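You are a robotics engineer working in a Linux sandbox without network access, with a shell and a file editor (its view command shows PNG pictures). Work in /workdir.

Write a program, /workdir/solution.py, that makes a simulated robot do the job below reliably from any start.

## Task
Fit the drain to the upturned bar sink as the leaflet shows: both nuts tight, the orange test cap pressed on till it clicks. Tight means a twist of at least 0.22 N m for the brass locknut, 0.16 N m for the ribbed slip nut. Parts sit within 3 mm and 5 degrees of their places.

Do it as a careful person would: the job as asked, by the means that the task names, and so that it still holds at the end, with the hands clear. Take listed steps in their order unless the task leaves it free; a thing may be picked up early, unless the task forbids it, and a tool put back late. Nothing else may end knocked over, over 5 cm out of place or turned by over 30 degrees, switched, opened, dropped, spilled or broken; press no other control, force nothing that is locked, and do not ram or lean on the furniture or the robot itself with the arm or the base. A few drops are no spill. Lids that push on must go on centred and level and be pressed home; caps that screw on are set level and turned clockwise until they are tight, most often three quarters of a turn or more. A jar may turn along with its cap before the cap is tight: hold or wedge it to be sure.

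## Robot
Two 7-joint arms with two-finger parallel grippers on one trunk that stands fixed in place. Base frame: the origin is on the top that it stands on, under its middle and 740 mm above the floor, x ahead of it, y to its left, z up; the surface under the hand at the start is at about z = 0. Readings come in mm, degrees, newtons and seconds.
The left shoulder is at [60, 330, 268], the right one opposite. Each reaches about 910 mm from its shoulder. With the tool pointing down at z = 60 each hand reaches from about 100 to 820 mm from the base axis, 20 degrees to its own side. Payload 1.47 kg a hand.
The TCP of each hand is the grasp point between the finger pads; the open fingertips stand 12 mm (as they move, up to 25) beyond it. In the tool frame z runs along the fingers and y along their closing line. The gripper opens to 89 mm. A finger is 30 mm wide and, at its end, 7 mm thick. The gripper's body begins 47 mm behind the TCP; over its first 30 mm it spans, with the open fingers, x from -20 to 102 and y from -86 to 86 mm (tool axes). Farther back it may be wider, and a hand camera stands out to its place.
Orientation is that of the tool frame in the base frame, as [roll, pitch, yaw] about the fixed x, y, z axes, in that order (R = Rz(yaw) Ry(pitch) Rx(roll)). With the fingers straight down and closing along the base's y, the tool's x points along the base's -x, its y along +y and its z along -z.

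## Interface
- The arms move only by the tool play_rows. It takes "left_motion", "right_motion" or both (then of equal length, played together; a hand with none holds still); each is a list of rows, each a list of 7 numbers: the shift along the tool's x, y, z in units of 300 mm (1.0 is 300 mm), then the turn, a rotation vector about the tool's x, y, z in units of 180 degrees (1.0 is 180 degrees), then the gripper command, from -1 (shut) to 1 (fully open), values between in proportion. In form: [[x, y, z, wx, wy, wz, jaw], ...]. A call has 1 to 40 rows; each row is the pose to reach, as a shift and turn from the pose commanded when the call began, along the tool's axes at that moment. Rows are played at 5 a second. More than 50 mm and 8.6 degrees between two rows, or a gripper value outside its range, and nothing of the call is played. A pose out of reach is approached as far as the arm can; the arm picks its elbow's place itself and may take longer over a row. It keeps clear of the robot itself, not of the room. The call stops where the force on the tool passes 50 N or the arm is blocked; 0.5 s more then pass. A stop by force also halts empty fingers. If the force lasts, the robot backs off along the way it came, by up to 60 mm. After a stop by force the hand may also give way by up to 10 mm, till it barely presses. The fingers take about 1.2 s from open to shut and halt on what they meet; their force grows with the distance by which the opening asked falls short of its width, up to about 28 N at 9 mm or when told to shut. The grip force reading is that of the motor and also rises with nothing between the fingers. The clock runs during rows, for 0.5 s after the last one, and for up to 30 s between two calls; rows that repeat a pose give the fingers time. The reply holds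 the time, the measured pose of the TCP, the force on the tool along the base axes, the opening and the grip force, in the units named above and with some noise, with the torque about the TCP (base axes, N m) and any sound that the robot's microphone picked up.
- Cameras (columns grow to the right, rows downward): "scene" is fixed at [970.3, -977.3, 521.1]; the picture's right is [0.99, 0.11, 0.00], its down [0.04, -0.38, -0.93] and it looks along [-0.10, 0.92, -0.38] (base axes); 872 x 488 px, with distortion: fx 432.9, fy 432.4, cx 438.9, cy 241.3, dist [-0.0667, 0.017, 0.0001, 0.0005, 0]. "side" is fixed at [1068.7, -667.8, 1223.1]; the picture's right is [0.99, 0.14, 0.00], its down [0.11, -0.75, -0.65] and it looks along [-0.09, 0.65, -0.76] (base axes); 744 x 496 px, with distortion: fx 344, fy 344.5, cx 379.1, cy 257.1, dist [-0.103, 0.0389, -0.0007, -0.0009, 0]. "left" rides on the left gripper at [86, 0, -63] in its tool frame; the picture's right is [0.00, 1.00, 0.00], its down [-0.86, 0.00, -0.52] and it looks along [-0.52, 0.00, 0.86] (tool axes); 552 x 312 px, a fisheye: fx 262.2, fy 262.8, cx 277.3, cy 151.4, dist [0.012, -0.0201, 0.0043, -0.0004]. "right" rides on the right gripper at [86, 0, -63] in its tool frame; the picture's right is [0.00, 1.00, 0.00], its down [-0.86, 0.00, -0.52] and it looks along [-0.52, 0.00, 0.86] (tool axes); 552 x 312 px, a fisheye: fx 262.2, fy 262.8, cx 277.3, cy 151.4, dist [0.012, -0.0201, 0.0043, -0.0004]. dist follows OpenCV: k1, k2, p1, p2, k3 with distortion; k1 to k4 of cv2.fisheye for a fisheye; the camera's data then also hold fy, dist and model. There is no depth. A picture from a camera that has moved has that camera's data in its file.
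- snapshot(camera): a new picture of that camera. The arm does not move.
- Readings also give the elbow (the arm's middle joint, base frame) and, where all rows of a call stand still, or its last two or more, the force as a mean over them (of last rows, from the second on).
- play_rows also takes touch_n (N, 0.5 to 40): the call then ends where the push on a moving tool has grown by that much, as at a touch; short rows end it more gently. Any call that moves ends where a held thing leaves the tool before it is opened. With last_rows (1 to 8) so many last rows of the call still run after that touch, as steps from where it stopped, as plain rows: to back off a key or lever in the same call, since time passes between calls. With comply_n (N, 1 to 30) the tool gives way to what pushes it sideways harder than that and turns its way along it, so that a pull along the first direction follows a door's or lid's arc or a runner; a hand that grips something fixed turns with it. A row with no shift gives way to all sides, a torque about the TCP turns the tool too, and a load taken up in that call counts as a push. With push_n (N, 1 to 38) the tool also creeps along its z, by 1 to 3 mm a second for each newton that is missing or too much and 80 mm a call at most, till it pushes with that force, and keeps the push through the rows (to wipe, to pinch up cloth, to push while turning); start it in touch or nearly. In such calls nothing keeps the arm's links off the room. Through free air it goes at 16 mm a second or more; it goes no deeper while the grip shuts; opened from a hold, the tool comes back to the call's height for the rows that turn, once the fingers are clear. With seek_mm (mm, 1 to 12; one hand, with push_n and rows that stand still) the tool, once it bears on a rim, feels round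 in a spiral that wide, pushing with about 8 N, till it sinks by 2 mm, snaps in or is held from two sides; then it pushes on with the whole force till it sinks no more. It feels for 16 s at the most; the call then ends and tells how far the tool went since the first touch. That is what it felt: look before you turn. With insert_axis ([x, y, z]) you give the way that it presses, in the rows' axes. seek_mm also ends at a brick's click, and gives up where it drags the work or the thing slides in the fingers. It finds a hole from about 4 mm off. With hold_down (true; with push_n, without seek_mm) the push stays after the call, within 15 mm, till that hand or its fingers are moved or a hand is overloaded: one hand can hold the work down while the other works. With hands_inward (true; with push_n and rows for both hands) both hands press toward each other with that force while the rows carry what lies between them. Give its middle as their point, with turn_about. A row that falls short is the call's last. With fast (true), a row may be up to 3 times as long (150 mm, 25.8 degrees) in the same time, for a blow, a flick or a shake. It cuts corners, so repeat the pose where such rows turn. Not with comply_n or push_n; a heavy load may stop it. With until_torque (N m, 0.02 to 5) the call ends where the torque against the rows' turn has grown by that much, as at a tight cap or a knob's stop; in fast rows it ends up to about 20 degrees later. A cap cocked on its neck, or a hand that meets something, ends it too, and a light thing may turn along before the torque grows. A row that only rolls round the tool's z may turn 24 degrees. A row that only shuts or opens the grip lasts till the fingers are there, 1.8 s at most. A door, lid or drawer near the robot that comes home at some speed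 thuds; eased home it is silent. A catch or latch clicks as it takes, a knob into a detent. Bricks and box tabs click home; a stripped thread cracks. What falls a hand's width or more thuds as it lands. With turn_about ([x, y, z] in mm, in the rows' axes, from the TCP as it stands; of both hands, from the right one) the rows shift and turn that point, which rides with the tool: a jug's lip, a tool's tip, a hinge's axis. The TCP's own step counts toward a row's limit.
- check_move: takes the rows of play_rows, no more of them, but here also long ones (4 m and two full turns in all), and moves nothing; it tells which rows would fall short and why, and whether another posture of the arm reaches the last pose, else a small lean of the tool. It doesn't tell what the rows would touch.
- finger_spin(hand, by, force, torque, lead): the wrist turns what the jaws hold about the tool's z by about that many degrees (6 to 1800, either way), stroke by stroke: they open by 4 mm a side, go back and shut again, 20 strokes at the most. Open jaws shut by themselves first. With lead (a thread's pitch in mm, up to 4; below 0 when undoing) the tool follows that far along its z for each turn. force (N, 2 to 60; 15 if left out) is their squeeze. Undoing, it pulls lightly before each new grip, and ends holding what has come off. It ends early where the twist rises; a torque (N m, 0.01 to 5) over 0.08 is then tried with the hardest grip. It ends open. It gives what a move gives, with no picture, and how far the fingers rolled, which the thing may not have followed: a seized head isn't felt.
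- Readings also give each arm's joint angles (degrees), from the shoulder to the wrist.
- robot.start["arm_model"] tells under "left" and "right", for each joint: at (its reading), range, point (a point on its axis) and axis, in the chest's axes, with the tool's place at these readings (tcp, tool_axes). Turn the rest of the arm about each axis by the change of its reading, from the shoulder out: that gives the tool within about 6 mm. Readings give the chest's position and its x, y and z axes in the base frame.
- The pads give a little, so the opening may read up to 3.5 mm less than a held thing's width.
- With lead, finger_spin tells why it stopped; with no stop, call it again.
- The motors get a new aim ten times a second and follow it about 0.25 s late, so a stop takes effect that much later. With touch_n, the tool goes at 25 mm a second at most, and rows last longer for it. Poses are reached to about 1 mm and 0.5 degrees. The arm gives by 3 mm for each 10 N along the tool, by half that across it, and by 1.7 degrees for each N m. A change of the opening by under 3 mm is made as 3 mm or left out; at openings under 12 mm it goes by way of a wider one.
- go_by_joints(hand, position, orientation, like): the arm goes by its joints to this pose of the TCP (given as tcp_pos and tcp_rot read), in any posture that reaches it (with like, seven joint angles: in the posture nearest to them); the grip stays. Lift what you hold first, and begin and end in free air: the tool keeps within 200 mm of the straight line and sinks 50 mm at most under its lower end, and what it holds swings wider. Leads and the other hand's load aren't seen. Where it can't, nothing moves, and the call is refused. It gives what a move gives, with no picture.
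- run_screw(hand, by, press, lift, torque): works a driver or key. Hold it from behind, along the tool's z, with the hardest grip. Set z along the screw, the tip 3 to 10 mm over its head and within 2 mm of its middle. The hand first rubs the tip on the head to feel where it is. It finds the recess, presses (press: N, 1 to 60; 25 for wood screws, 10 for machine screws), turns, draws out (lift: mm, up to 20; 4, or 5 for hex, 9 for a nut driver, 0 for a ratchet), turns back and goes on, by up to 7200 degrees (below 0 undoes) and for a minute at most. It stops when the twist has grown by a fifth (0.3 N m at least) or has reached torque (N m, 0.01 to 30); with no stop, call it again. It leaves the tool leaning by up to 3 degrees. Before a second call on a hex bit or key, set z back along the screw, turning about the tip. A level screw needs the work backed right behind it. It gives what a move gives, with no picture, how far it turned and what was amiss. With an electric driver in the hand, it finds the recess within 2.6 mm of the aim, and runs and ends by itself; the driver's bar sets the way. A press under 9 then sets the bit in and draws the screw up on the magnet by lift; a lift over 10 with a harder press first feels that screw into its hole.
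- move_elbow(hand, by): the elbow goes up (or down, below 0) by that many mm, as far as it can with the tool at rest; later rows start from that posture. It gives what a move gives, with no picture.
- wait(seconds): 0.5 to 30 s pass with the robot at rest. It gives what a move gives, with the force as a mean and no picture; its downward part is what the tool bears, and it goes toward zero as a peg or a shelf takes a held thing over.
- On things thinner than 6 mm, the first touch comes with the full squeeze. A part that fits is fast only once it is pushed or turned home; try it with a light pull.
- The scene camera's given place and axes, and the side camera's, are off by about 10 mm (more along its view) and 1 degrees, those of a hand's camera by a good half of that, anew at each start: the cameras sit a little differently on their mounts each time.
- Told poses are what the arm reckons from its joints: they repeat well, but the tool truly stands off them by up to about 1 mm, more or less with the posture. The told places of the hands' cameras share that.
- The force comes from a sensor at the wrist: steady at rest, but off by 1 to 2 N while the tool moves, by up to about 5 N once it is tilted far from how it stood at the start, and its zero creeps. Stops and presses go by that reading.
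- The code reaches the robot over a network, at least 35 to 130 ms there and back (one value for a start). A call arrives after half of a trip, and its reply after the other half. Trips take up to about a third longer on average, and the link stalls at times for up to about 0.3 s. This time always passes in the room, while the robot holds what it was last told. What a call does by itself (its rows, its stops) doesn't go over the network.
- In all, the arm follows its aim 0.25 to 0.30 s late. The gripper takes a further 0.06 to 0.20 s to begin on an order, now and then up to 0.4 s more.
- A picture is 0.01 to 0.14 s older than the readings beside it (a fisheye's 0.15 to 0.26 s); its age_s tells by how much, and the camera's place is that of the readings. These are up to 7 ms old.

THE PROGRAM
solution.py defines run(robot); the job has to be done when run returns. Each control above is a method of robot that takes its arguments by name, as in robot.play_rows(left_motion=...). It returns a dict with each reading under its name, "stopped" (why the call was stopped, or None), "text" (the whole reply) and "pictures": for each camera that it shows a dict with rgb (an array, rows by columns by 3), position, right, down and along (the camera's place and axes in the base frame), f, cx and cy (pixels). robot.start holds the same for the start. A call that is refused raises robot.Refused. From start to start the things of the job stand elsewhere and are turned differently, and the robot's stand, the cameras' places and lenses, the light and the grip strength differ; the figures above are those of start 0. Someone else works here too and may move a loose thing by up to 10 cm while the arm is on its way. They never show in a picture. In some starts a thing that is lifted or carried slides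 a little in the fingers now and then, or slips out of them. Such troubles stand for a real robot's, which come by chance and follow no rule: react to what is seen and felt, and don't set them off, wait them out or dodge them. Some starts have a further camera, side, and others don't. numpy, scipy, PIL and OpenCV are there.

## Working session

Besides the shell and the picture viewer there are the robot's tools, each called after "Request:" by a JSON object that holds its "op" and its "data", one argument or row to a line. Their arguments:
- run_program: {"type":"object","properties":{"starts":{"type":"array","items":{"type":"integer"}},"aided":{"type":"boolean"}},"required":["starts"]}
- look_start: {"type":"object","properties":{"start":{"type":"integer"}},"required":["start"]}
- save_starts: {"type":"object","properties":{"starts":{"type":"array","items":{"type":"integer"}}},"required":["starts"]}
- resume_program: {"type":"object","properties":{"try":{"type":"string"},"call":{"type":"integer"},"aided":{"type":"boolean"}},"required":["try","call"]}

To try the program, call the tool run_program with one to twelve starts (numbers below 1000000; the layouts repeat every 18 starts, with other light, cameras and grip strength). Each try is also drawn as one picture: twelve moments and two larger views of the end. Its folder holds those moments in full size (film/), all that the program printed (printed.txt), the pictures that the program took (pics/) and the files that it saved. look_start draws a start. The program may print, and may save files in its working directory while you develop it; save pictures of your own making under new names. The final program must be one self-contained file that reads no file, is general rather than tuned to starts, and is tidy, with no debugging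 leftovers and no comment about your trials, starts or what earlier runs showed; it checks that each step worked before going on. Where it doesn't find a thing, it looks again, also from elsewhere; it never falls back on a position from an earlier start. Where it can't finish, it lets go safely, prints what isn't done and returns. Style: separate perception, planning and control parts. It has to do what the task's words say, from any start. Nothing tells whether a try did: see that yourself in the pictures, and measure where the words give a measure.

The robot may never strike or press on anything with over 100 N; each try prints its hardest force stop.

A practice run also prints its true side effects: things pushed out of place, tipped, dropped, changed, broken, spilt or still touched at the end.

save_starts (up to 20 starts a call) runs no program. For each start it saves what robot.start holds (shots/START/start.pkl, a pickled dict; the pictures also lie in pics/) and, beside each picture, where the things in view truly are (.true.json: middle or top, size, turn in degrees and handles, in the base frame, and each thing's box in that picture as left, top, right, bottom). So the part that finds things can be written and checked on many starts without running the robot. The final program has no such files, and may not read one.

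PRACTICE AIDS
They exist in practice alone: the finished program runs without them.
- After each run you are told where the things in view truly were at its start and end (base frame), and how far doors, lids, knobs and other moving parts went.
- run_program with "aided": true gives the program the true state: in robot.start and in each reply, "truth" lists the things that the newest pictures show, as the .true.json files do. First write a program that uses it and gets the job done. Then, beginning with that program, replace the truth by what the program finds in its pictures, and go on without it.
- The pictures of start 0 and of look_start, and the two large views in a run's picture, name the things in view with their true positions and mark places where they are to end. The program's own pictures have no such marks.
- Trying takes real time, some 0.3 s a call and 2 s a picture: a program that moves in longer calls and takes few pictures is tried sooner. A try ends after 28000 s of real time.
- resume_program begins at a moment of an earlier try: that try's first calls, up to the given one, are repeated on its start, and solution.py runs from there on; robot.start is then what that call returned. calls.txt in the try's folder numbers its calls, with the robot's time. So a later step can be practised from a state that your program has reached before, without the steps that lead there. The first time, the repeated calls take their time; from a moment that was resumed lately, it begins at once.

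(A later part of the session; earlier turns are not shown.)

Request:
{"op": "run_program", "data": {
  "starts": [144,145,146,147,148,149,150,151,152,153,154,155],
  "aided": true
}}

```text
start 144: the program ran to its end; ended at 892 s after 552 calls; force stops 0; side effects: none; picture: runs/066_start144/film.png
truly, at the start (base frame, mm): upturned bar sink middle [492.0, 37.0, 70.0], turned -74.0 degrees; rubber gasket middle [609.0, -223.0, 23.0], turned 101.0 degrees; friction ring middle [544.0, -308.0, 22.0], turned 101.0 degrees; tailpiece washer middle [474.0, 485.0, 6.0], turned 35.0 degrees; flanged tailpiece middle [472.0, 310.0, 47.0], turned 163.0 degrees; brass locknut middle [452.0, -255.0, 27.0], turned 101.0 degrees; ribbed slip nut middle [633.0, 443.0, 9.0], turned -54.0 degrees; test cap middle [346.0, 393.0, 10.0], turned -162.0 degrees; leaflet middle [199.0, -36.0, 133.0], turned 90.0 degrees; ring board middle [537.0, -273.0, 11.0], turned 101.0 degrees
truly, at the end (base frame, mm): upturned bar sink middle [489.0, 36.0, 70.0], turned -75.0 degrees; rubber gasket middle [490.0, 36.0, 102.0], turned 177.0 degrees; friction ring middle [490.0, 37.0, 105.0], turned 176.0 degrees; flanged tailpiece middle [490.0, 36.0, 180.0], turned -179.0 degrees; brass locknut middle [489.0, 36.0, 111.0], turned -165.0 degrees; ribbed slip nut middle [489.0, 36.0, 140.0], turned 102.0 degrees; test cap middle [490.0, 36.0, 212.0], turned 93.0 degrees; pipe board middle [490.0, 360.0, 15.0], turned 90.0 degrees; ring board middle [537.0, -273.0, 11.0], turned 101.0 degrees
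truly, parts that move: teal box left front ear turns from 90 (shut) to 0 (open) degrees: 0 at the start, 0 to 0 on the way, 0 at the end; teal box front wall turns from 90 (shut) to 0 (open) degrees: 0 at the start, 0 to 0 on the way, 0 at the end; teal box right front ear turns from 90 (shut) to 0 (open) degrees: 0 at the start, 0 to 0 on the way, 0 at the end
done 7/7, 50 pictures, cpu 81s, wall 1631s

start 145: the program ran to its end; ended at 1002 s after 657 calls; force stops 0; side effects: none; picture: runs/066_start145/film.png
truly, at the start (base frame, mm): upturned bar sink middle [479.0, 4.0, 70.0], turned -168.0 degrees; rubber gasket middle [583.0, -278.0, 23.0], turned 88.0 degrees; friction ring middle [500.0, -344.0, 22.0], turned 88.0 degrees; tailpiece washer middle [584.0, 227.0, 8.0], turned -32.0 degrees; flanged tailpiece middle [318.0, 363.0, 17.0], turned 88.0 degrees; brass locknut middle [423.0, -271.0, 27.0], turned 88.0 degrees; ribbed slip nut middle [610.0, 446.0, 9.0], turned 179.0 degrees; test cap middle [543.0, 315.0, 19.0], turned 102.0 degrees; leaflet middle [190.0, 51.0, 133.0], turned 88.0 degrees; pipe board middle [466.0, 308.0, 15.0], turned 96.0 degrees; ring board middle [501.0, -309.0, 11.0], turned 88.0 degrees
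truly, at the end (base frame, mm): upturned bar sink middle [480.0, 5.0, 70.0], turned -174.0 degrees; rubber gasket middle [479.0, 5.0, 102.0], turned -4.0 degrees; friction ring middle [479.0, 6.0, 105.0], turned 158.0 degrees; tailpiece washer middle [480.0, 6.0, 141.0], turned -172.0 degrees; flanged tailpiece middle [480.0, 6.0, 180.0], turned 101.0 degrees; brass locknut middle [480.0, 5.0, 111.0], turned 146.0 degrees; ribbed slip nut middle [480.0, 5.0, 140.0], turned -103.0 degrees; test cap middle [480.0, 6.0, 212.0], turned 21.0 degrees; ring board middle [502.0, -309.0, 11.0], turned 87.0 degrees; pipe board middle [466.0, 308.0, 15.0], turned 96.0 degrees
done 7/7, 59 pictures, cpu 102s, wall 1616s

start 146: the program ran to its end; ended at 1040 s after 656 calls; force stops 0; side effects: none; picture: runs/066_start146/film.png
truly, at the start (base frame, mm): upturned bar sink middle [493.0, 123.0, 70.0], turned -21.0 degrees; rubber gasket middle [604.0, -173.0, 23.0], turned 96.0 degrees; friction ring middle [532.0, -251.0, 22.0], turned 96.0 degrees; tailpiece washer middle [373.0, 339.0, 6.0], turned 138.0 degrees; flanged tailpiece middle [350.0, 439.0, 38.0], turned -62.0 degrees; brass locknut middle [445.0, -190.0, 27.0], turned 96.0 degrees; ribbed slip nut middle [554.0, 548.0, 9.0], turned 114.0 degrees; test cap middle [634.0, 412.0, 10.0], turned 178.0 degrees; leaflet middle [197.0, 28.0, 133.0], turned 90.0 degrees; ring board middle [528.0, -216.0, 11.0], turned 96.0 degrees
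truly, at the end (base frame, mm): upturned bar sink middle [491.0, 124.0, 70.0], turned -22.0 degrees; rubber gasket middle [491.0, 125.0, 102.0], turned 174.0 degrees; friction ring middle [491.0, 124.0, 105.0], turned 178.0 degrees; tailpiece washer middle [492.0, 124.0, 141.0], turned 122.0 degrees; flanged tailpiece middle [492.0, 124.0, 180.0], turned -92.0 degrees; brass locknut middle [491.0, 124.0, 111.0], turned -159.0 degrees; ribbed slip nut middle [491.0, 124.0, 140.0], turned 161.0 degrees; test cap middle [492.0, 124.0, 212.0], turned 28.0 degrees; pipe board middle [490.0, 410.0, 15.0], turned 90.0 degrees
#287 Setback: the tailpiece washer is no longer where it was.
done 7/7, 59 pictures, cpu 115s, wall 1705s

start 147: the program ran to its end; ended at 2083 s after 1008 calls; force stops 0; side effects: none; picture: runs/066_start147/film.png
truly, at the start (base frame, mm): upturned bar sink middle [497.0, 12.0, 70.0], turned 99.0 degrees; rubber gasket middle [543.0, -245.0, 23.0], turned 107.0 degrees; friction ring middle [488.0, -335.0, 22.0], turned 107.0 degrees; tailpiece washer middle [400.0, 307.0, 6.0], turned -47.0 degrees; flanged tailpiece middle [510.0, 258.0, 17.0], turned 162.0 degrees; brass locknut middle [390.0, -292.0, 27.0], turned 107.0 degrees; ribbed slip nut middle [367.0, 418.0, 9.0], turned -86.0 degrees; test cap middle [618.0, 353.0, 16.0], turned 163.0 degrees; leaflet middle [179.0, -22.0, 133.0], turned 95.0 degrees; ring board middle [477.0, -302.0, 11.0], turned 107.0 degrees
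truly, at the end (base frame, mm): upturned bar sink middle [498.0, 5.0, 70.0], turned 98.0 degrees; rubber gasket middle [498.0, 4.0, 102.0], turned 113.0 degrees; friction ring middle [498.0, 4.0, 105.0], turned -67.0 degrees; tailpiece washer middle [400.0, 307.0, 6.0], turned -47.0 degrees; flanged tailpiece middle [510.0, 258.0, 17.0], turned 162.0 degrees; brass locknut middle [498.0, 4.0, 111.0], turned -112.0 degrees; ribbed slip nut middle [367.0, 418.0, 9.0], turned -86.0 degrees; test cap middle [618.0, 353.0, 16.0], turned 163.0 degrees; pipe board middle [517.0, 399.0, 15.0], turned 80.0 degrees; ring board middle [476.0, -303.0, 11.0], turned 107.0 degrees
#196 Setback: the rubber gasket is hung up.
#267 Setback: the right arm was stopped: stopped (right hand): the held thing left the tool; the commanded pose is now the measured one.
#267 Setback: the locknut is not in the hand.
#336 Setback: the left arm was stopped: stopped in row 4 (left hand): the held thing left the tool; the commanded pose is now the measured one.
#389 Setback: the right arm was stopped: stopped in row 4 (right hand): the held thing left the tool; the commanded pose is now the measured one.
#392 Setback: the locknut is not in the hand.
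#504 Setback: the locknut is not tight on its seat.
#547 Setback: the fingers did not close on the locknut.
#603 Setback: the locknut is not tight on its seat.
#654 Setback: the locknut is not tight on its seat.
#729 Setback: the locknut is not tight on its seat.
#780 Setback: the locknut is not tight on its seat.
#829 Setback: the locknut is not tight on its seat.
#903 Setback: the locknut is not tight on its seat.
#955 Setback: the locknut is not tight on its seat.
#1004 Stopped: the locknut is not tight on its seat. Not done: locknut, tailpiece washer, tailpiece, slip nut, test cap.
done 2/7, 76 pictures, cpu 106s, wall 5564s

start 148: the program ran to its end; ended at 2434 s after 1065 calls; force stops 0; side effects: none; picture: runs/066_start148/film.png
truly, at the start (base frame, mm): upturned bar sink middle [420.0, 36.0, 70.0], turned 51.0 degrees; rubber gasket middle [280.0, -229.0, 23.0], turned 45.0 degrees; friction ring middle [174.0, -221.0, 22.0], turned 45.0 degrees; tailpiece washer middle [680.0, 70.0, 6.0], turned -172.0 degrees; flanged tailpiece middle [476.0, 290.0, 17.0], turned -126.0 degrees; brass locknut middle [168.0, -115.0, 27.0], turned 45.0 degrees; ribbed slip nut middle [718.0, 267.0, 15.0], turned -118.0 degrees; test cap middle [588.0, 177.0, 19.0], turned 101.0 degrees; leaflet middle [281.0, 324.0, 133.0], turned 46.0 degrees; ring board middle [199.0, -196.0, 11.0], turned 45.0 degrees; pipe board middle [618.0, 230.0, 15.0], turned 47.0 degrees
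truly, at the end (base frame, mm): upturned bar sink middle [401.0, 33.0, 70.0], turned 47.0 degrees; rubber gasket middle [401.0, 33.0, 102.0], turned 58.0 degrees; friction ring middle [401.0, 33.0, 105.0], turned -54.0 degrees; tailpiece washer middle [680.0, 70.0, 6.0], turned -172.0 degrees; flanged tailpiece middle [476.0, 290.0, 17.0], turned -126.0 degrees; brass locknut middle [401.0, 33.0, 111.0], turned -54.0 degrees; ribbed slip nut middle [718.0, 267.0, 15.0], turned -118.0 degrees; test cap middle [588.0, 177.0, 19.0], turned 101.0 degrees; leaflet middle [281.0, 324.0, 133.0], turned 46.0 degrees; pipe board middle [618.0, 230.0, 15.0], turned 47.0 degrees
#181 Setback: the left arm was stopped: stopped (left hand): the held thing left the tool; the commanded pose is now the measured one.
#181 Setback: the locknut is not in the hand.
#298 Setback: the locknut is not tight on its seat.
#385 Setback: the locknut is not tight on its seat.
#437 Setback: the locknut is not tight on its seat.
#489 Setback: the locknut is not tight on its seat.
#581 Setback: the locknut is not tight on its seat.
#630 Setback: the locknut is not tight on its seat.
#679 Setback: the locknut is not tight on its seat.
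#769 Setback: the locknut is not tight on its seat.
#818 Setback: the locknut is not tight on its seat.
#870 Setback: the locknut is not tight on its seat.
#955 Setback: the locknut is not tight on its seat.
#1007 Setback: the locknut is not tight on its seat.
#1059 Stopped: the locknut is not tight on its seat. Not done: locknut, tailpiece washer, tailpiece, slip nut, test cap.
done 2/7, 71 pictures, cpu 85s, wall 8436s

start 149: the program ran to its end; ended at 1090 s after 686 calls; force stops 0; side effects: none; picture: runs/066_start149/film.png
truly, at the start (base frame, mm): upturned bar sink middle [512.0, 29.0, 70.0], turned 161.0 degrees; rubber gasket middle [559.0, -258.0, 23.0], turned 82.0 degrees; friction ring middle [471.0, -317.0, 22.0], turned 82.0 degrees; tailpiece washer middle [386.0, 319.0, 11.0], turned 130.0 degrees; flanged tailpiece middle [549.0, 218.0, 17.0], turned -5.0 degrees; brass locknut middle [401.0, -237.0, 27.0], turned 82.0 degrees; ribbed slip nut middle [635.0, 463.0, 9.0], turned 164.0 degrees; test cap middle [467.0, 263.0, 16.0], turned -70.0 degrees; leaflet middle [192.0, 26.0, 133.0], turned 89.0 degrees; ring board middle [475.0, -282.0, 11.0], turned 82.0 degrees; pipe board middle [490.0, 360.0, 15.0], turned 90.0 degrees
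truly, at the end (base frame, mm): upturned bar sink middle [510.0, 30.0, 70.0], turned 158.0 degrees; rubber gasket middle [510.0, 29.0, 102.0], turned -10.0 degrees; friction ring middle [510.0, 31.0, 105.0], turned 174.0 degrees; tailpiece washer middle [511.0, 31.0, 141.0], turned 61.0 degrees; flanged tailpiece middle [511.0, 31.0, 180.0], turned -45.0 degrees; brass locknut middle [510.0, 30.0, 111.0], turned 147.0 degrees; ribbed slip nut middle [510.0, 30.0, 140.0], turned 42.0 degrees; test cap middle [511.0, 31.0, 212.0], turned -131.0 degrees; pipe board middle [490.0, 360.0, 15.0], turned 90.0 degrees; ring board middle [475.0, -282.0, 11.0], turned 82.0 degrees
#325 Setback: the fingers did not close on the tailpiece washer.
#352 Setback: the right arm was stopped: stopped in row 2 (right hand): the held thing left the tool; the commanded pose is now the measured one.
#353 Setback: the tailpiece washer is not in the hand.
done 7/7, 68 pictures, cpu 117s, wall 1736s

start 150: the program ran to its end; ended at 1022 s after 673 calls; force stops 0; side effects: none; picture: runs/066_start150/film.png
truly, at the start (base frame, mm): upturned bar sink middle [479.0, 42.0, 70.0], turned 86.0 degrees; rubber gasket middle [589.0, -205.0, 23.0], turned 98.0 degrees; friction ring middle [519.0, -286.0, 22.0], turned 98.0 degrees; tailpiece washer middle [503.0, 228.0, 6.0], turned 54.0 degrees; flanged tailpiece middle [557.0, 467.0, 38.0], turned 13.0 degrees; brass locknut middle [431.0, -227.0, 27.0], turned 98.0 degrees; ribbed slip nut middle [350.0, 413.0, 9.0], turned 178.0 degrees; test cap middle [528.0, 395.0, 19.0], turned 75.0 degrees; leaflet middle [187.0, -16.0, 133.0], turned 91.0 degrees; pipe board middle [490.0, 360.0, 15.0], turned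 90.0 degrees; ring board middle [515.0, -251.0, 11.0], turned 98.0 degrees
truly, at the end (base frame, mm): upturned bar sink middle [480.0, 42.0, 70.0], turned 82.0 degrees; rubber gasket middle [480.0, 41.0, 102.0], turned -8.0 degrees; friction ring middle [480.0, 41.0, 105.0], turned 175.0 degrees; tailpiece washer middle [481.0, 42.0, 141.0], turned -36.0 degrees; flanged tailpiece middle [481.0, 42.0, 180.0], turned 102.0 degrees; brass locknut middle [480.0, 42.0, 111.0], turned -162.0 degrees; ribbed slip nut middle [480.0, 42.0, 140.0], turned -153.0 degrees; test cap middle [481.0, 42.0, 212.0], turned 90.0 degrees; pipe board middle [490.0, 360.0, 15.0], turned 90.0 degrees; ring board middle [515.0, -251.0, 11.0], turned 98.0 degrees
truly, parts that move: teal box left front ear turns from 90 (shut) to 0 (open) degrees: 0 at the start, 0 to 0 on the way, 0 at the end; teal box front wall turns from 90 (shut) to 0 (open) degrees: 0 at the start, 0 to 0 on the way, 0 at the end; teal box right front ear turns from 90 (shut) to 0 (open) degrees: 0 at the start, 0 to 0 on the way, 0 at the end
done 7/7, 53 pictures, cpu 80s, wall 1678s

start 151: the program ran to its end; ended at 881 s after 572 calls; force stops 0; side effects: none; picture: runs/066_start151/film.png
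truly, at the start (base frame, mm): upturned bar sink middle [516.0, 9.0, 70.0], turned 91.0 degrees; rubber gasket middle [569.0, -235.0, 23.0], turned 101.0 degrees; friction ring middle [504.0, -320.0, 22.0], turned 101.0 degrees; tailpiece washer middle [349.0, 229.0, 6.0], turned 169.0 degrees; flanged tailpiece middle [426.0, 484.0, 17.0], turned 168.0 degrees; brass locknut middle [412.0, -267.0, 27.0], turned 101.0 degrees; ribbed slip nut middle [606.0, 267.0, 13.0], turned 97.0 degrees; test cap middle [632.0, 356.0, 10.0], turned 92.0 degrees; leaflet middle [212.0, -58.0, 133.0], turned 84.0 degrees; ring board middle [497.0, -285.0, 11.0], turned 101.0 degrees
truly, at the end (base frame, mm): upturned bar sink middle [517.0, 10.0, 70.0], turned 90.0 degrees; rubber gasket middle [516.0, 9.0, 102.0], turned -180.0 degrees; friction ring middle [517.0, 9.0, 105.0], turned 177.0 degrees; tailpiece washer middle [517.0, 10.0, 141.0], turned 17.0 degrees; flanged tailpiece middle [517.0, 10.0, 180.0], turned 44.0 degrees; brass locknut middle [517.0, 10.0, 111.0], turned -159.0 degrees; ribbed slip nut middle [517.0, 10.0, 140.0], turned -38.0 degrees; test cap middle [517.0, 10.0, 212.0], turned 93.0 degrees; pipe board middle [490.0, 360.0, 15.0], turned 90.0 degrees; ring board middle [497.0, -285.0, 11.0], turned 101.0 degrees
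done 7/7, 51 pictures, cpu 75s, wall 1524s

start 152: the program ran to its end; ended at 1057 s after 694 calls; force stops 0; side effects: none; picture: runs/066_start152/film.png
truly, at the start (base frame, mm): upturned bar sink middle [498.0, 78.0, 70.0], turned -107.0 degrees; rubber gasket middle [569.0, -175.0, 23.0], turned 87.0 degrees; friction ring middle [485.0, -240.0, 22.0], turned 87.0 degrees; tailpiece washer middle [496.0, 395.0, 15.0], turned -85.0 degrees; flanged tailpiece middle [350.0, 403.0, 17.0], turned 85.0 degrees; brass locknut middle [410.0, -166.0, 27.0], turned 87.0 degrees; ribbed slip nut middle [349.0, 296.0, 9.0], turned -27.0 degrees; test cap middle [632.0, 343.0, 10.0], turned -113.0 degrees; leaflet middle [215.0, -10.0, 133.0], turned 90.0 degrees; ring board middle [487.0, -205.0, 11.0], turned 87.0 degrees; pipe board middle [490.0, 360.0, 15.0], turned 90.0 degrees
truly, at the end (base frame, mm): upturned bar sink middle [495.0, 77.0, 70.0], turned -109.0 degrees; rubber gasket middle [495.0, 77.0, 102.0], turned 175.0 degrees; friction ring middle [496.0, 77.0, 105.0], turned 168.0 degrees; tailpiece washer middle [496.0, 77.0, 141.0], turned -115.0 degrees; flanged tailpiece middle [496.0, 77.0, 180.0], turned 168.0 degrees; brass locknut middle [495.0, 77.0, 111.0], turned 128.0 degrees; ribbed slip nut middle [495.0, 77.0, 140.0], turned -42.0 degrees; test cap middle [496.0, 77.0, 212.0], turned -83.0 degrees; pipe board middle [490.0, 360.0, 15.0], turned 90.0 degrees
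#428 Setback: the tailpiece is no longer where it was.
done 7/7, 64 pictures, cpu 124s, wall 1619s

start 153: the program ran to its end; ended at 1122 s after 728 calls; force stops 0; side effects: none; picture: runs/066_start153/film.png
truly, at the start (base frame, mm): upturned bar sink middle [497.0, 30.0, 70.0], turned 165.0 degrees; rubber gasket middle [579.0, -245.0, 23.0], turned 108.0 degrees; friction ring middle [525.0, -336.0, 22.0], turned 108.0 degrees; tailpiece washer middle [624.0, 468.0, 6.0], turned -16.0 degrees; flanged tailpiece middle [393.0, 527.0, 17.0], turned 24.0 degrees; brass locknut middle [427.0, -295.0, 27.0], turned 108.0 degrees; ribbed slip nut middle [529.0, 482.0, 18.0], turned -94.0 degrees; test cap middle [494.0, 262.0, 10.0], turned -30.0 degrees; leaflet middle [197.0, -42.0, 133.0], turned 87.0 degrees; pipe board middle [509.0, 399.0, 15.0], turned 94.0 degrees; ring board middle [514.0, -303.0, 11.0], turned 108.0 degrees
truly, at the end (base frame, mm): upturned bar sink middle [498.0, 28.0, 70.0], turned 163.0 degrees; rubber gasket middle [497.0, 29.0, 102.0], turned -171.0 degrees; friction ring middle [497.0, 28.0, 105.0], turned -169.0 degrees; tailpiece washer middle [498.0, 29.0, 141.0], turned -49.0 degrees; flanged tailpiece middle [498.0, 29.0, 180.0], turned -156.0 degrees; brass locknut middle [498.0, 28.0, 111.0], turned -161.0 degrees; ribbed slip nut middle [498.0, 28.0, 140.0], turned 78.0 degrees; test cap middle [498.0, 29.0, 212.0], turned -79.0 degrees; pipe board middle [509.0, 399.0, 15.0], turned 94.0 degrees; ring board middle [514.0, -303.0, 11.0], turned 108.0 degrees
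truly, parts that move: work light head turns from 0 (shut) to 60 (open) degrees: 0 at the start, 0 to 0 on the way, 0 at the end
#334 Setback: the left arm was stopped: stopped in row 4 (left hand): the held thing left the tool; the commanded pose is now the measured one.
#335 Setback: the left arm was stopped: stopped in row 2 (left hand): the held thing left the tool; the commanded pose is now the measured one.
#337 Setback: the tailpiece is not in the hand.
#441 Setback: the left arm was stopped: stopped (left hand): the held thing left the tool; the commanded pose is now the measured one.
#441 Setback: the slip nut is not in the hand.
done 7/7, 70 pictures, cpu 132s, wall 1794s

start 154: the program ran to its end; ended at 1057 s after 674 calls; force stops 0; side effects: none; picture: runs/066_start154/film.png
truly, at the start (base frame, mm): upturned bar sink middle [476.0, 30.0, 70.0], turned 104.0 degrees; rubber gasket middle [590.0, -233.0, 23.0], turned 103.0 degrees; friction ring middle [528.0, -319.0, 22.0], turned 103.0 degrees; tailpiece washer middle [376.0, 274.0, 6.0], turned 117.0 degrees; flanged tailpiece middle [419.0, 507.0, 18.0], turned 3.0 degrees; brass locknut middle [434.0, -269.0, 27.0], turned 103.0 degrees; ribbed slip nut middle [623.0, 234.0, 9.0], turned 1.0 degrees; test cap middle [554.0, 492.0, 10.0], turned -22.0 degrees; pipe board middle [490.0, 360.0, 15.0], turned 90.0 degrees; leaflet middle [170.0, -30.0, 133.0], turned 87.0 degrees; ring board middle [520.0, -285.0, 11.0], turned 103.0 degrees
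truly, at the end (base frame, mm): upturned bar sink middle [475.0, 30.0, 70.0], turned 102.0 degrees; rubber gasket middle [475.0, 31.0, 102.0], turned -165.0 degrees; friction ring middle [476.0, 29.0, 105.0], turned 177.0 degrees; tailpiece washer middle [475.0, 31.0, 141.0], turned 39.0 degrees; flanged tailpiece middle [475.0, 31.0, 180.0], turned 79.0 degrees; brass locknut middle [475.0, 30.0, 111.0], turned -89.0 degrees; ribbed slip nut middle [475.0, 30.0, 140.0], turned -91.0 degrees; test cap middle [475.0, 31.0, 212.0], turned -141.0 degrees; pipe board middle [490.0, 360.0, 15.0], turned 90.0 degrees; ring board middle [520.0, -285.0, 11.0], turned 103.0 degrees
#189 Setback: the right arm was stopped: stopped (right hand): the held thing left the tool; the commanded pose is now the measured one.
#189 Setback: the locknut is not in the hand.
#215 Setback: the right arm was stopped: stopped (right hand): the held thing left the tool; the commanded pose is now the measured one.
#359 Setback: the right arm was stopped: stopped in row 2 (right hand): the held thing left the tool; the commanded pose is now the measured one.
#361 Setback: the tailpiece washer is not in the hand.
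done 7/7, 67 pictures, cpu 108s, wall 1674s

start 155: the program ran to its end; ended at 1038 s after 660 calls; force stops 0; side effects: none; picture: runs/066_start155/film.png
truly, at the start (base frame, mm): upturned bar sink middle [491.0, 17.0, 70.0], turned 74.0 degrees; rubber gasket middle [629.0, -254.0, 23.0], turned 90.0 degrees; friction ring middle [550.0, -324.0, 22.0], turned 90.0 degrees; tailpiece washer middle [543.0, 307.0, 15.0], turned 160.0 degrees; flanged tailpiece middle [440.0, 341.0, 47.0], turned 84.0 degrees; brass locknut middle [469.0, -255.0, 27.0], turned 90.0 degrees; ribbed slip nut middle [533.0, 378.0, 18.0], turned -106.0 degrees; test cap middle [364.0, 303.0, 16.0], turned 105.0 degrees; leaflet middle [193.0, -4.0, 133.0], turned 85.0 degrees; ring board middle [549.0, -289.0, 11.0], turned 90.0 degrees; pipe board middle [486.0, 321.0, 15.0], turned 68.0 degrees
truly, at the end (base frame, mm): upturned bar sink middle [491.0, 17.0, 70.0], turned 67.0 degrees; rubber gasket middle [490.0, 17.0, 102.0], turned 171.0 degrees; friction ring middle [492.0, 17.0, 105.0], turned 171.0 degrees; tailpiece washer middle [492.0, 17.0, 141.0], turned 109.0 degrees; flanged tailpiece middle [492.0, 17.0, 180.0], turned 35.0 degrees; brass locknut middle [491.0, 17.0, 111.0], turned -77.0 degrees; ribbed slip nut middle [491.0, 17.0, 140.0], turned -168.0 degrees; test cap middle [492.0, 17.0, 212.0], turned 55.0 degrees; ring board middle [549.0, -289.0, 11.0], turned 90.0 degrees; pipe board middle [486.0, 321.0, 15.0], turned 68.0 degrees
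#214 Setback: the right arm was stopped: stopped (right hand): the held thing left the tool; the commanded pose is now the measured one.
#214 Setback: the locknut is not in the hand.
#459 Setback: the left arm was stopped: stopped (left hand): the held thing left the tool; the commanded pose is now the measured one.
#459 Setback: the slip nut is not in the hand.
done 7/7, 62 pictures, cpu 101s, wall 1634s
```

```bash
cd /workdir; sed -n '/^#181/,/^#300/p' runs/066_start148/log.txt | grep -v "park\|find_board\|note_loose\|nearby\|look_closer" | cut -c1-165 | head -75
```

```text
#181 p26 243s    stopped go_by_joints stopped (left hand): the held thing left the tool; the commanded pose is now the measured one
#181 p26 243s    text go_by_joints ['heard: thud', 'stopped (left hand): the held thing left the tool; the commanded pose is now the measured one']
#181 p26 243s >> Setback: the left arm was stopped: stopped (left hand): the held thing left the tool; the commanded pose is now the measured one.
#181 p26 243s >> Setback: the locknut is not in the hand.
#183 p26 246s start left c2/0 q[ 48  -8  17 118 -22  61  74] [320.7 -74.  304.3] t156.0 y0 
#189 p27 255s start left c12/2 q[ 43  -2  21 131   1  50 -75] [253.6 -57.4  41.3] t179.9 y-138 
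#192 p28 258s sight_again locknut [246.7 -56.2   5.4] t0.0 y26 s=1.79| err [-0.3 -0.2 -0.6] t180 y26.0 
#195 p29 263s sight_again locknut [246.8 -56.    5.4] t0.0 y26 s=1.80| err [-0.2 -0.  -0.6] t180 y26.0 
#200 p29 273s feel False left [247.  -56.3  21.7] F[ 0.1 -0.6 -0.1] w72.0 short 0.2 
#205 p30 279s sight_held locknut from [-0.1 -0.  16.3] ax0.1 to [-0.1  0.2 15.7] t179.6 y-158 s=1.85 ax-0.3 | err [-0.  -0.1  0.2] t180 
#213 p30 290s start left c6/0 q[131 -12 -87 118 -14  64 -70] [419.7  35.2 132.7] t179.6 y-120 
#215 p31 292s sight_held locknut from [-0.1  0.2 15.7] ax-0.3 to [-0.1 -0.2 15.8] t179.8 y-158 s=1.79 ax-0.2 | err [-0.1 -0.4 -0.5] t180 
#215 p31 292s sight_stack [419.9  35.8 140. ] t0.0 y51 s=0.64| err [-0.1 -0.2  0. ] t0 y51.0 
#222 p31 304s feel False left [419.9  35.9 133. ] F[ 0.4 -0.8 -0.8] w57.1 short 0.8 
#222 p31 304s lower True 
#226 p32 308s sight_stack [419.9  36.  140. ] t0.0 y51 s=0.54| err [-0.1 -0.   0. ] t0 y51.0 
#226 p32 308s sight_on_stack locknut [419.8  35.6 111.6] t0.5 y38 s=1.43| err [-0.2  0.6  0.6] t180 y38.0 
#240 p32 329s start right c3/0 q[21 39 24 61 -2 97 42] [504.5  36.  241.2] t160.0 y0 
#243 p33 332s sight_stack [421.6  35.3 140. ] t0.0 y51 s=0.49| err [ 1.6 -0.7  0. ] t0 y51.0 
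#243 p33 332s sight_on_stack locknut [421.6  35.1 111.2] t0.2 y37 s=1.55| err [1.6 0.1 0.2] t180 y38.0 
#248 p33 341s start right c3/0 q[  27    7   19  100   -3   73 -148] [421.6  35.3 129.6] t180.0 y-105 
#251 p34 343s sight_stack [419.1  36.  140. ] t0.0 y51 s=0.65| err [-0.9 -0.   0. ] t0 y51.0 
#256 p34 352s feel False right [418.9  36.3 129.2] F[0.3 0.3 0.1] w68.4 short 0.6 
#257 p34 354s grip right [418.9  36.3 129.4] F[0.1 0.1 0.5] w57.1 idle -0.00 
#258 p34 356s feel False right [419.2  35.6 141.8] F[ 0.2  0.4 -1.1] w57.1 short 0.4 
#259 p34 358s feel True right [419.3  36.  135.4] F[0.3 0.1 0.2] w57.1 short 5.8 
#261 p34 360s set_on_thread 117.22 
#262 p34 362s grip right [418.5  36.1 135.5] F[ 0.3  0.5 -0.1] w57.1 idle 0.00 
#263 p34 366s advance 270 turned 270 z115.6 tw 0.06 F[ 0.7 -4.   2.9] 
#266 p34 373s grip right [418.9  35.8 134.2] F[ 0.1  0.2 -0.1] w57.1 idle 0.00 
#267 p34 376s advance 270 turned 540 z114.0 tw 0.04 F[ 0.5 -1.2  3.5] 
#270 p34 383s grip right [418.6  35.6 132.5] F[0.4 0.3 0. ] w57.1 idle 0.01 
#272 p34 396s advance 270 turned 810 z112.4 tw 0.05 F[1.8 0.  2.5] 
#275 p34 402s grip right [418.7  35.8 131.2] F[ 0.3 -0.4  0. ] w57.1 idle 0.01 
#277 p34 417s advance 270 turned 1080 z111.5 tw 0.01 F[ 0.5 -0.2  3.3] 
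#280 p34 423s grip right [419.4  36.2 130. ] F[ 0.3  0.1 -0.1] w57.1 idle 0.00 
#282 p34 434s advance 270 turned 1350 z111.5 tw -0.01 F[ 0.7 -0.2 -0.1] 
#285 p34 440s grip right [418.7  36.3 130. ] F[ 0.5  0.8 -0.4] w57.1 idle 0.01 
#287 p34 451s advance 270 turned 1620 z111.5 tw -0.02 F[ 0.7  0.4 -0.5] 
#290 p34 457s grip right [418.8  36.2 130.1] F[ 0.4  0.1 -0.4] w57.1 idle -0.00 
#292 p34 468s advance 270 turned 1890 z111.5 tw -0.01 F[0.7 0.4 0. ] 
#298 p35 476s sight_stack [417.   35.3 140. ] t0.0 y51 s=0.60| err [-1.   0.3  0. ] t0 y50.0 
#298 p35 476s sight_on_stack locknut [416.8  35.5 111.4] t0.2 y-52 s=1.66| err [-1.2 -0.5  0.4] t180 y-52.0 
#298 p35 476s screw_down False 
#298 p35 476s >> Setback: the locknut is not tight on its seat.
#309 p35 495s start left c3/0 q[ 86 -14 -32  97 -27  81  54] [433.8  35.3 463.1] t156.0 y0 
#314 p36 501s start left c3/0 q[ 72  22 -39  53  -7 123 121] [417.   52.1 463.1] t156.0 y90 
#316 p37 502s find_sink ([417.9  36.2 140. ] t0.0 y50, 0.76) 
#319 p37 508s start left c2/0 q[ 76   3 -40 107   2  71  35] [450.9  36.2 273.8] t180.0 y0 
#321 p38 509s sight_stack [417.9  35.3 140. ] t0.0 y50 s=0.70| err [-0.1  0.3 -0. ] t0 y50.0 
#334 p38 533s start right c4/0 q[  -2   10   52  100   -8   73 -144] [417.9  35.3 129.9] t180.0 y-105 
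#336 p39 534s sight_stack [417.3  35.8 140. ] t0.0 y50 s=0.67| err [-0.7  0.8  0. ] t0 y50.0 
#341 p39 542s feel False right [417.8  35.6 129.8] F[0.5 0.7 0. ] w68.0 short 0.6 
#342 p39 544s grip right [417.7  35.6 129.8] F[ 0.5  0.7 -0.3] w57.1 idle 0.01 
#343 p39 546s feel False right [417.3  35.6 142.3] F[ 0.5  0.2 -1.2] w57.1 short 0.4 
#344 p39 549s feel False right [417.5  35.5 130.2] F[ 0.7  0.2 -1.2] w57.1 short 0.5 
#346 p39 551s set_on_thread 111.90 
#347 p39 553s grip right [417.8  35.3 130. ] F[ 0.6  0.4 -0.2] w57.1 idle 0.01 
#349 p39 563s advance 270 turned 270 z111.5 tw 0.00 F[ 1.4  0.1 -0.1] 
#352 p39 569s grip right [417.7  35.6 130.6] F[0.3 0.  0.1] w57.1 idle 0.01 
#354 p39 580s advance 270 turned 540 z111.5 tw 0.00 F[0.7 0.8 0.3] 
#357 p39 586s grip right [417.4  36.  130.3] F[0.4 0.7 0.1] w57.1 idle 0.01 
#359 p39 598s advance 270 turned 810 z111.5 tw 0.04 F[ 0.6 -0.3 -0.1] 
#362 p39 604s grip right [417.6  35.9 130.1] F[0.8 0.3 0. ] w57.1 idle 0.01 
#364 p39 614s advance 270 turned 1080 z111.5 tw 0.01 F[ 0.8  0.5 -0.3] 
#367 p39 621s grip right [417.3  36.4 130.1] F[0.6 0.4 0.1] w57.1 idle 0.02 
#369 p39 631s advance 270 turned 1350 z111.5 tw -0.02 F[ 0.8  0.5 -0.2] 
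#372 p39 637s grip right [417.2  36.2 130. ] F[ 0.6  0.2 -0.3] w57.1 idle 0.02 
#374 p39 648s advance 270 turned 1620 z111.5 tw -0.02 F[ 1.4  0.1 -0.1] 
#377 p39 654s grip right [417.5  36.  129.7] F[ 0.7  0.6 -0.1] w57.1 idle 0.03 
#379 p39 665s advance 270 turned 1890 z111.5 tw -0.00 F[ 0.5  0.5 -0.1] 
#385 p40 673s sight_stack [415.9  35.4 140. ] t0.0 y50 s=0.63| err [-1.1  0.4  0. ] t0 y50.0 
#385 p40 673s sight_on_stack locknut [415.9  35.2 111.6] t0.2 y-52 s=1.55| err [-1.1  0.2  0.6] t180 y-142.0 
#385 p40 673s screw_down False [3s]
#385 p40 673s >> Setback: the locknut is not tight on its seat.
```

```bash
cd /workdir; ls; wc -l src/*; ls runs 2>/dev/null | tail -30
```

```text
dev
log.txt
pics
runs
shots
solution.py
src
start0
    61 src/a_geom.py
   285 src/b_parts.py
   191 src/c_view.py
   107 src/c_workplace.py
   126 src/c_x_find.py
   127 src/c_y_close.py
   265 src/d_kin.py
   245 src/e_plan.py
   275 src/f_grasp.py
   110 src/g_arm.py
   141 src/h_mover.py
   163 src/i_scout.py
   453 src/j_fitter.py
   110 src/k_job.py
  2659 total
059_start3
060_start3
061_start132
061_start133
061_start134
061_start135
061_start136
061_start137
061_start138
061_start139
061_start140
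061_start141
061_start142
061_start143
062_start134
063_start0
064_start0
065_start1
066_start144
066_start145
066_start146
066_start147
066_start148
066_start149
066_start150
066_start151
066_start152
066_start153
066_start154
066_start155
```

```bash
cd /workdir; cat src/k_job.py
```

```text
class Job:
    """The steps in the leaflet's order; a step that does not work out is tried again from what is then seen."""
    MOST_SETBACKS = 14
    MISHAPS = (Setback, ValueError, LookupError)  # the last two arise where a picture gives nothing to work with

    def __init__(self, robot):
        self.cell = Cell()
        self.mover = Mover(robot, self.cell)
        self.scout = Scout(self.mover)
        self.fitter = Fitter(self.mover, self.scout)
        self.done = []
        self.snaps_before_cap = 0

    def run(self):
        try:
            self.persist(self.scout.survey)
            self.persist(self.mover.unhook, self.scout.survey)
            self.persist(self.scout.calibrate_left, self.scout.survey)
            for part in PARTS:
                self.persist(lambda: self.fit(part), lambda: self.start_afresh(part))
                self.done.append(part)
                print(f"Fitted: {part.name}.")
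        except self.MISHAPS as setback:
            print(f"Stopped: {setback}. Not done: {', '.join(part.name for part in PARTS if part not in self.done)}.")
        self.clear_hands()

    def persist(self, step, start_afresh=None):
        """Try a step until it works out, afresh after every third setback."""
        stale = False
        for attempt in itertools.count():
            try:
                for arm in self.mover.arms if attempt else ():
                    self.mover.withdraw(arm)
                if stale and start_afresh:
                    start_afresh()
                stale = False
                return step()
            except self.MISHAPS as setback:
                if attempt == self.MOST_SETBACKS:
                    raise
                stale = stale or attempt % 3 == 2
                print(f"Setback: {setback}.")

    def start_afresh(self, part):
        """Empty the hands, put the arms away and forget where the part and the sink were seen."""
        self.clear_hands()
        self.cell.loose.pop(part, None)
        self.scout.sink_lost = True

    def pick_up(self, part):
        """Take the part, if possible in such a way that it can go on the spigot; draw it out first where it is hemmed in."""
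        with suppress(NoWay):
            return self.fitter.take(part)
        self.scout.examine(part)
        for for_spigot in (True, False):
            with suppress(NoWay):
                return self.fitter.take(part, for_spigot)
        self.fitter.drag_out(part)
        return self.fitter.take(part, for_spigot=False)

    def fetch(self, part):
        fitter = self.fitter
        if fitter.grasp is None:
            self.pick_up(part)
        if not fitter.can_place() and part is not TAILPIECE and fitter.grasp.held.tilt < 130:
            fitter.hand_over()
        if not fitter.can_place():
            fitter.lay_ready()
            fitter.take(part)

    def fit(self, part):
        cell, fitter = self.cell, self.fitter
        fitter.check_grip()
        if self.scout.sink_lost:
            self.scout.find_sink_again(fitter.free_arms())
        if not (fitter.grasp or part in cell.loose or part in cell.fitted):
            self.scout.search(part, fitter.last_seen.get(part))
        if part not in cell.fitted:
            self.fetch(part)
            self.snaps_before_cap = fitter.snaps()
            fitter.place()
        if part in RINGS and cell.lies_on_top(part):
            fitter.shove(part)
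        if part in RINGS and not cell.rests_well(part) and not cell.lies_on_top(part):
            fitter.tamp(part)
        if not cell.rests_well(part):
            if part not in RINGS:
                cell.loose[part] = cell.fitted.pop(part)
            raise Setback(f"the {part.name} is hung up")
        if part in THREADS and not fitter.screw_down(part):
            raise Setback(f"the {part.name} is not tight on its seat")
        if part is CAP and not fitter.press_cap(self.snaps_before_cap):
            raise Setback("the cap did not snap on")

    def clear_hands(self):
        try:
            if self.fitter.grasp:
                self.fitter.put_back()
            for arm in self.mover.arms:
                self.mover.withdraw(arm)
                if self.cell.unhooked:
                    self.mover.park(arm)
        except self.MISHAPS as setback:
            print(f"The hands could not be put away: {setback}.")


def run(robot):
    Job(robot).run()
```

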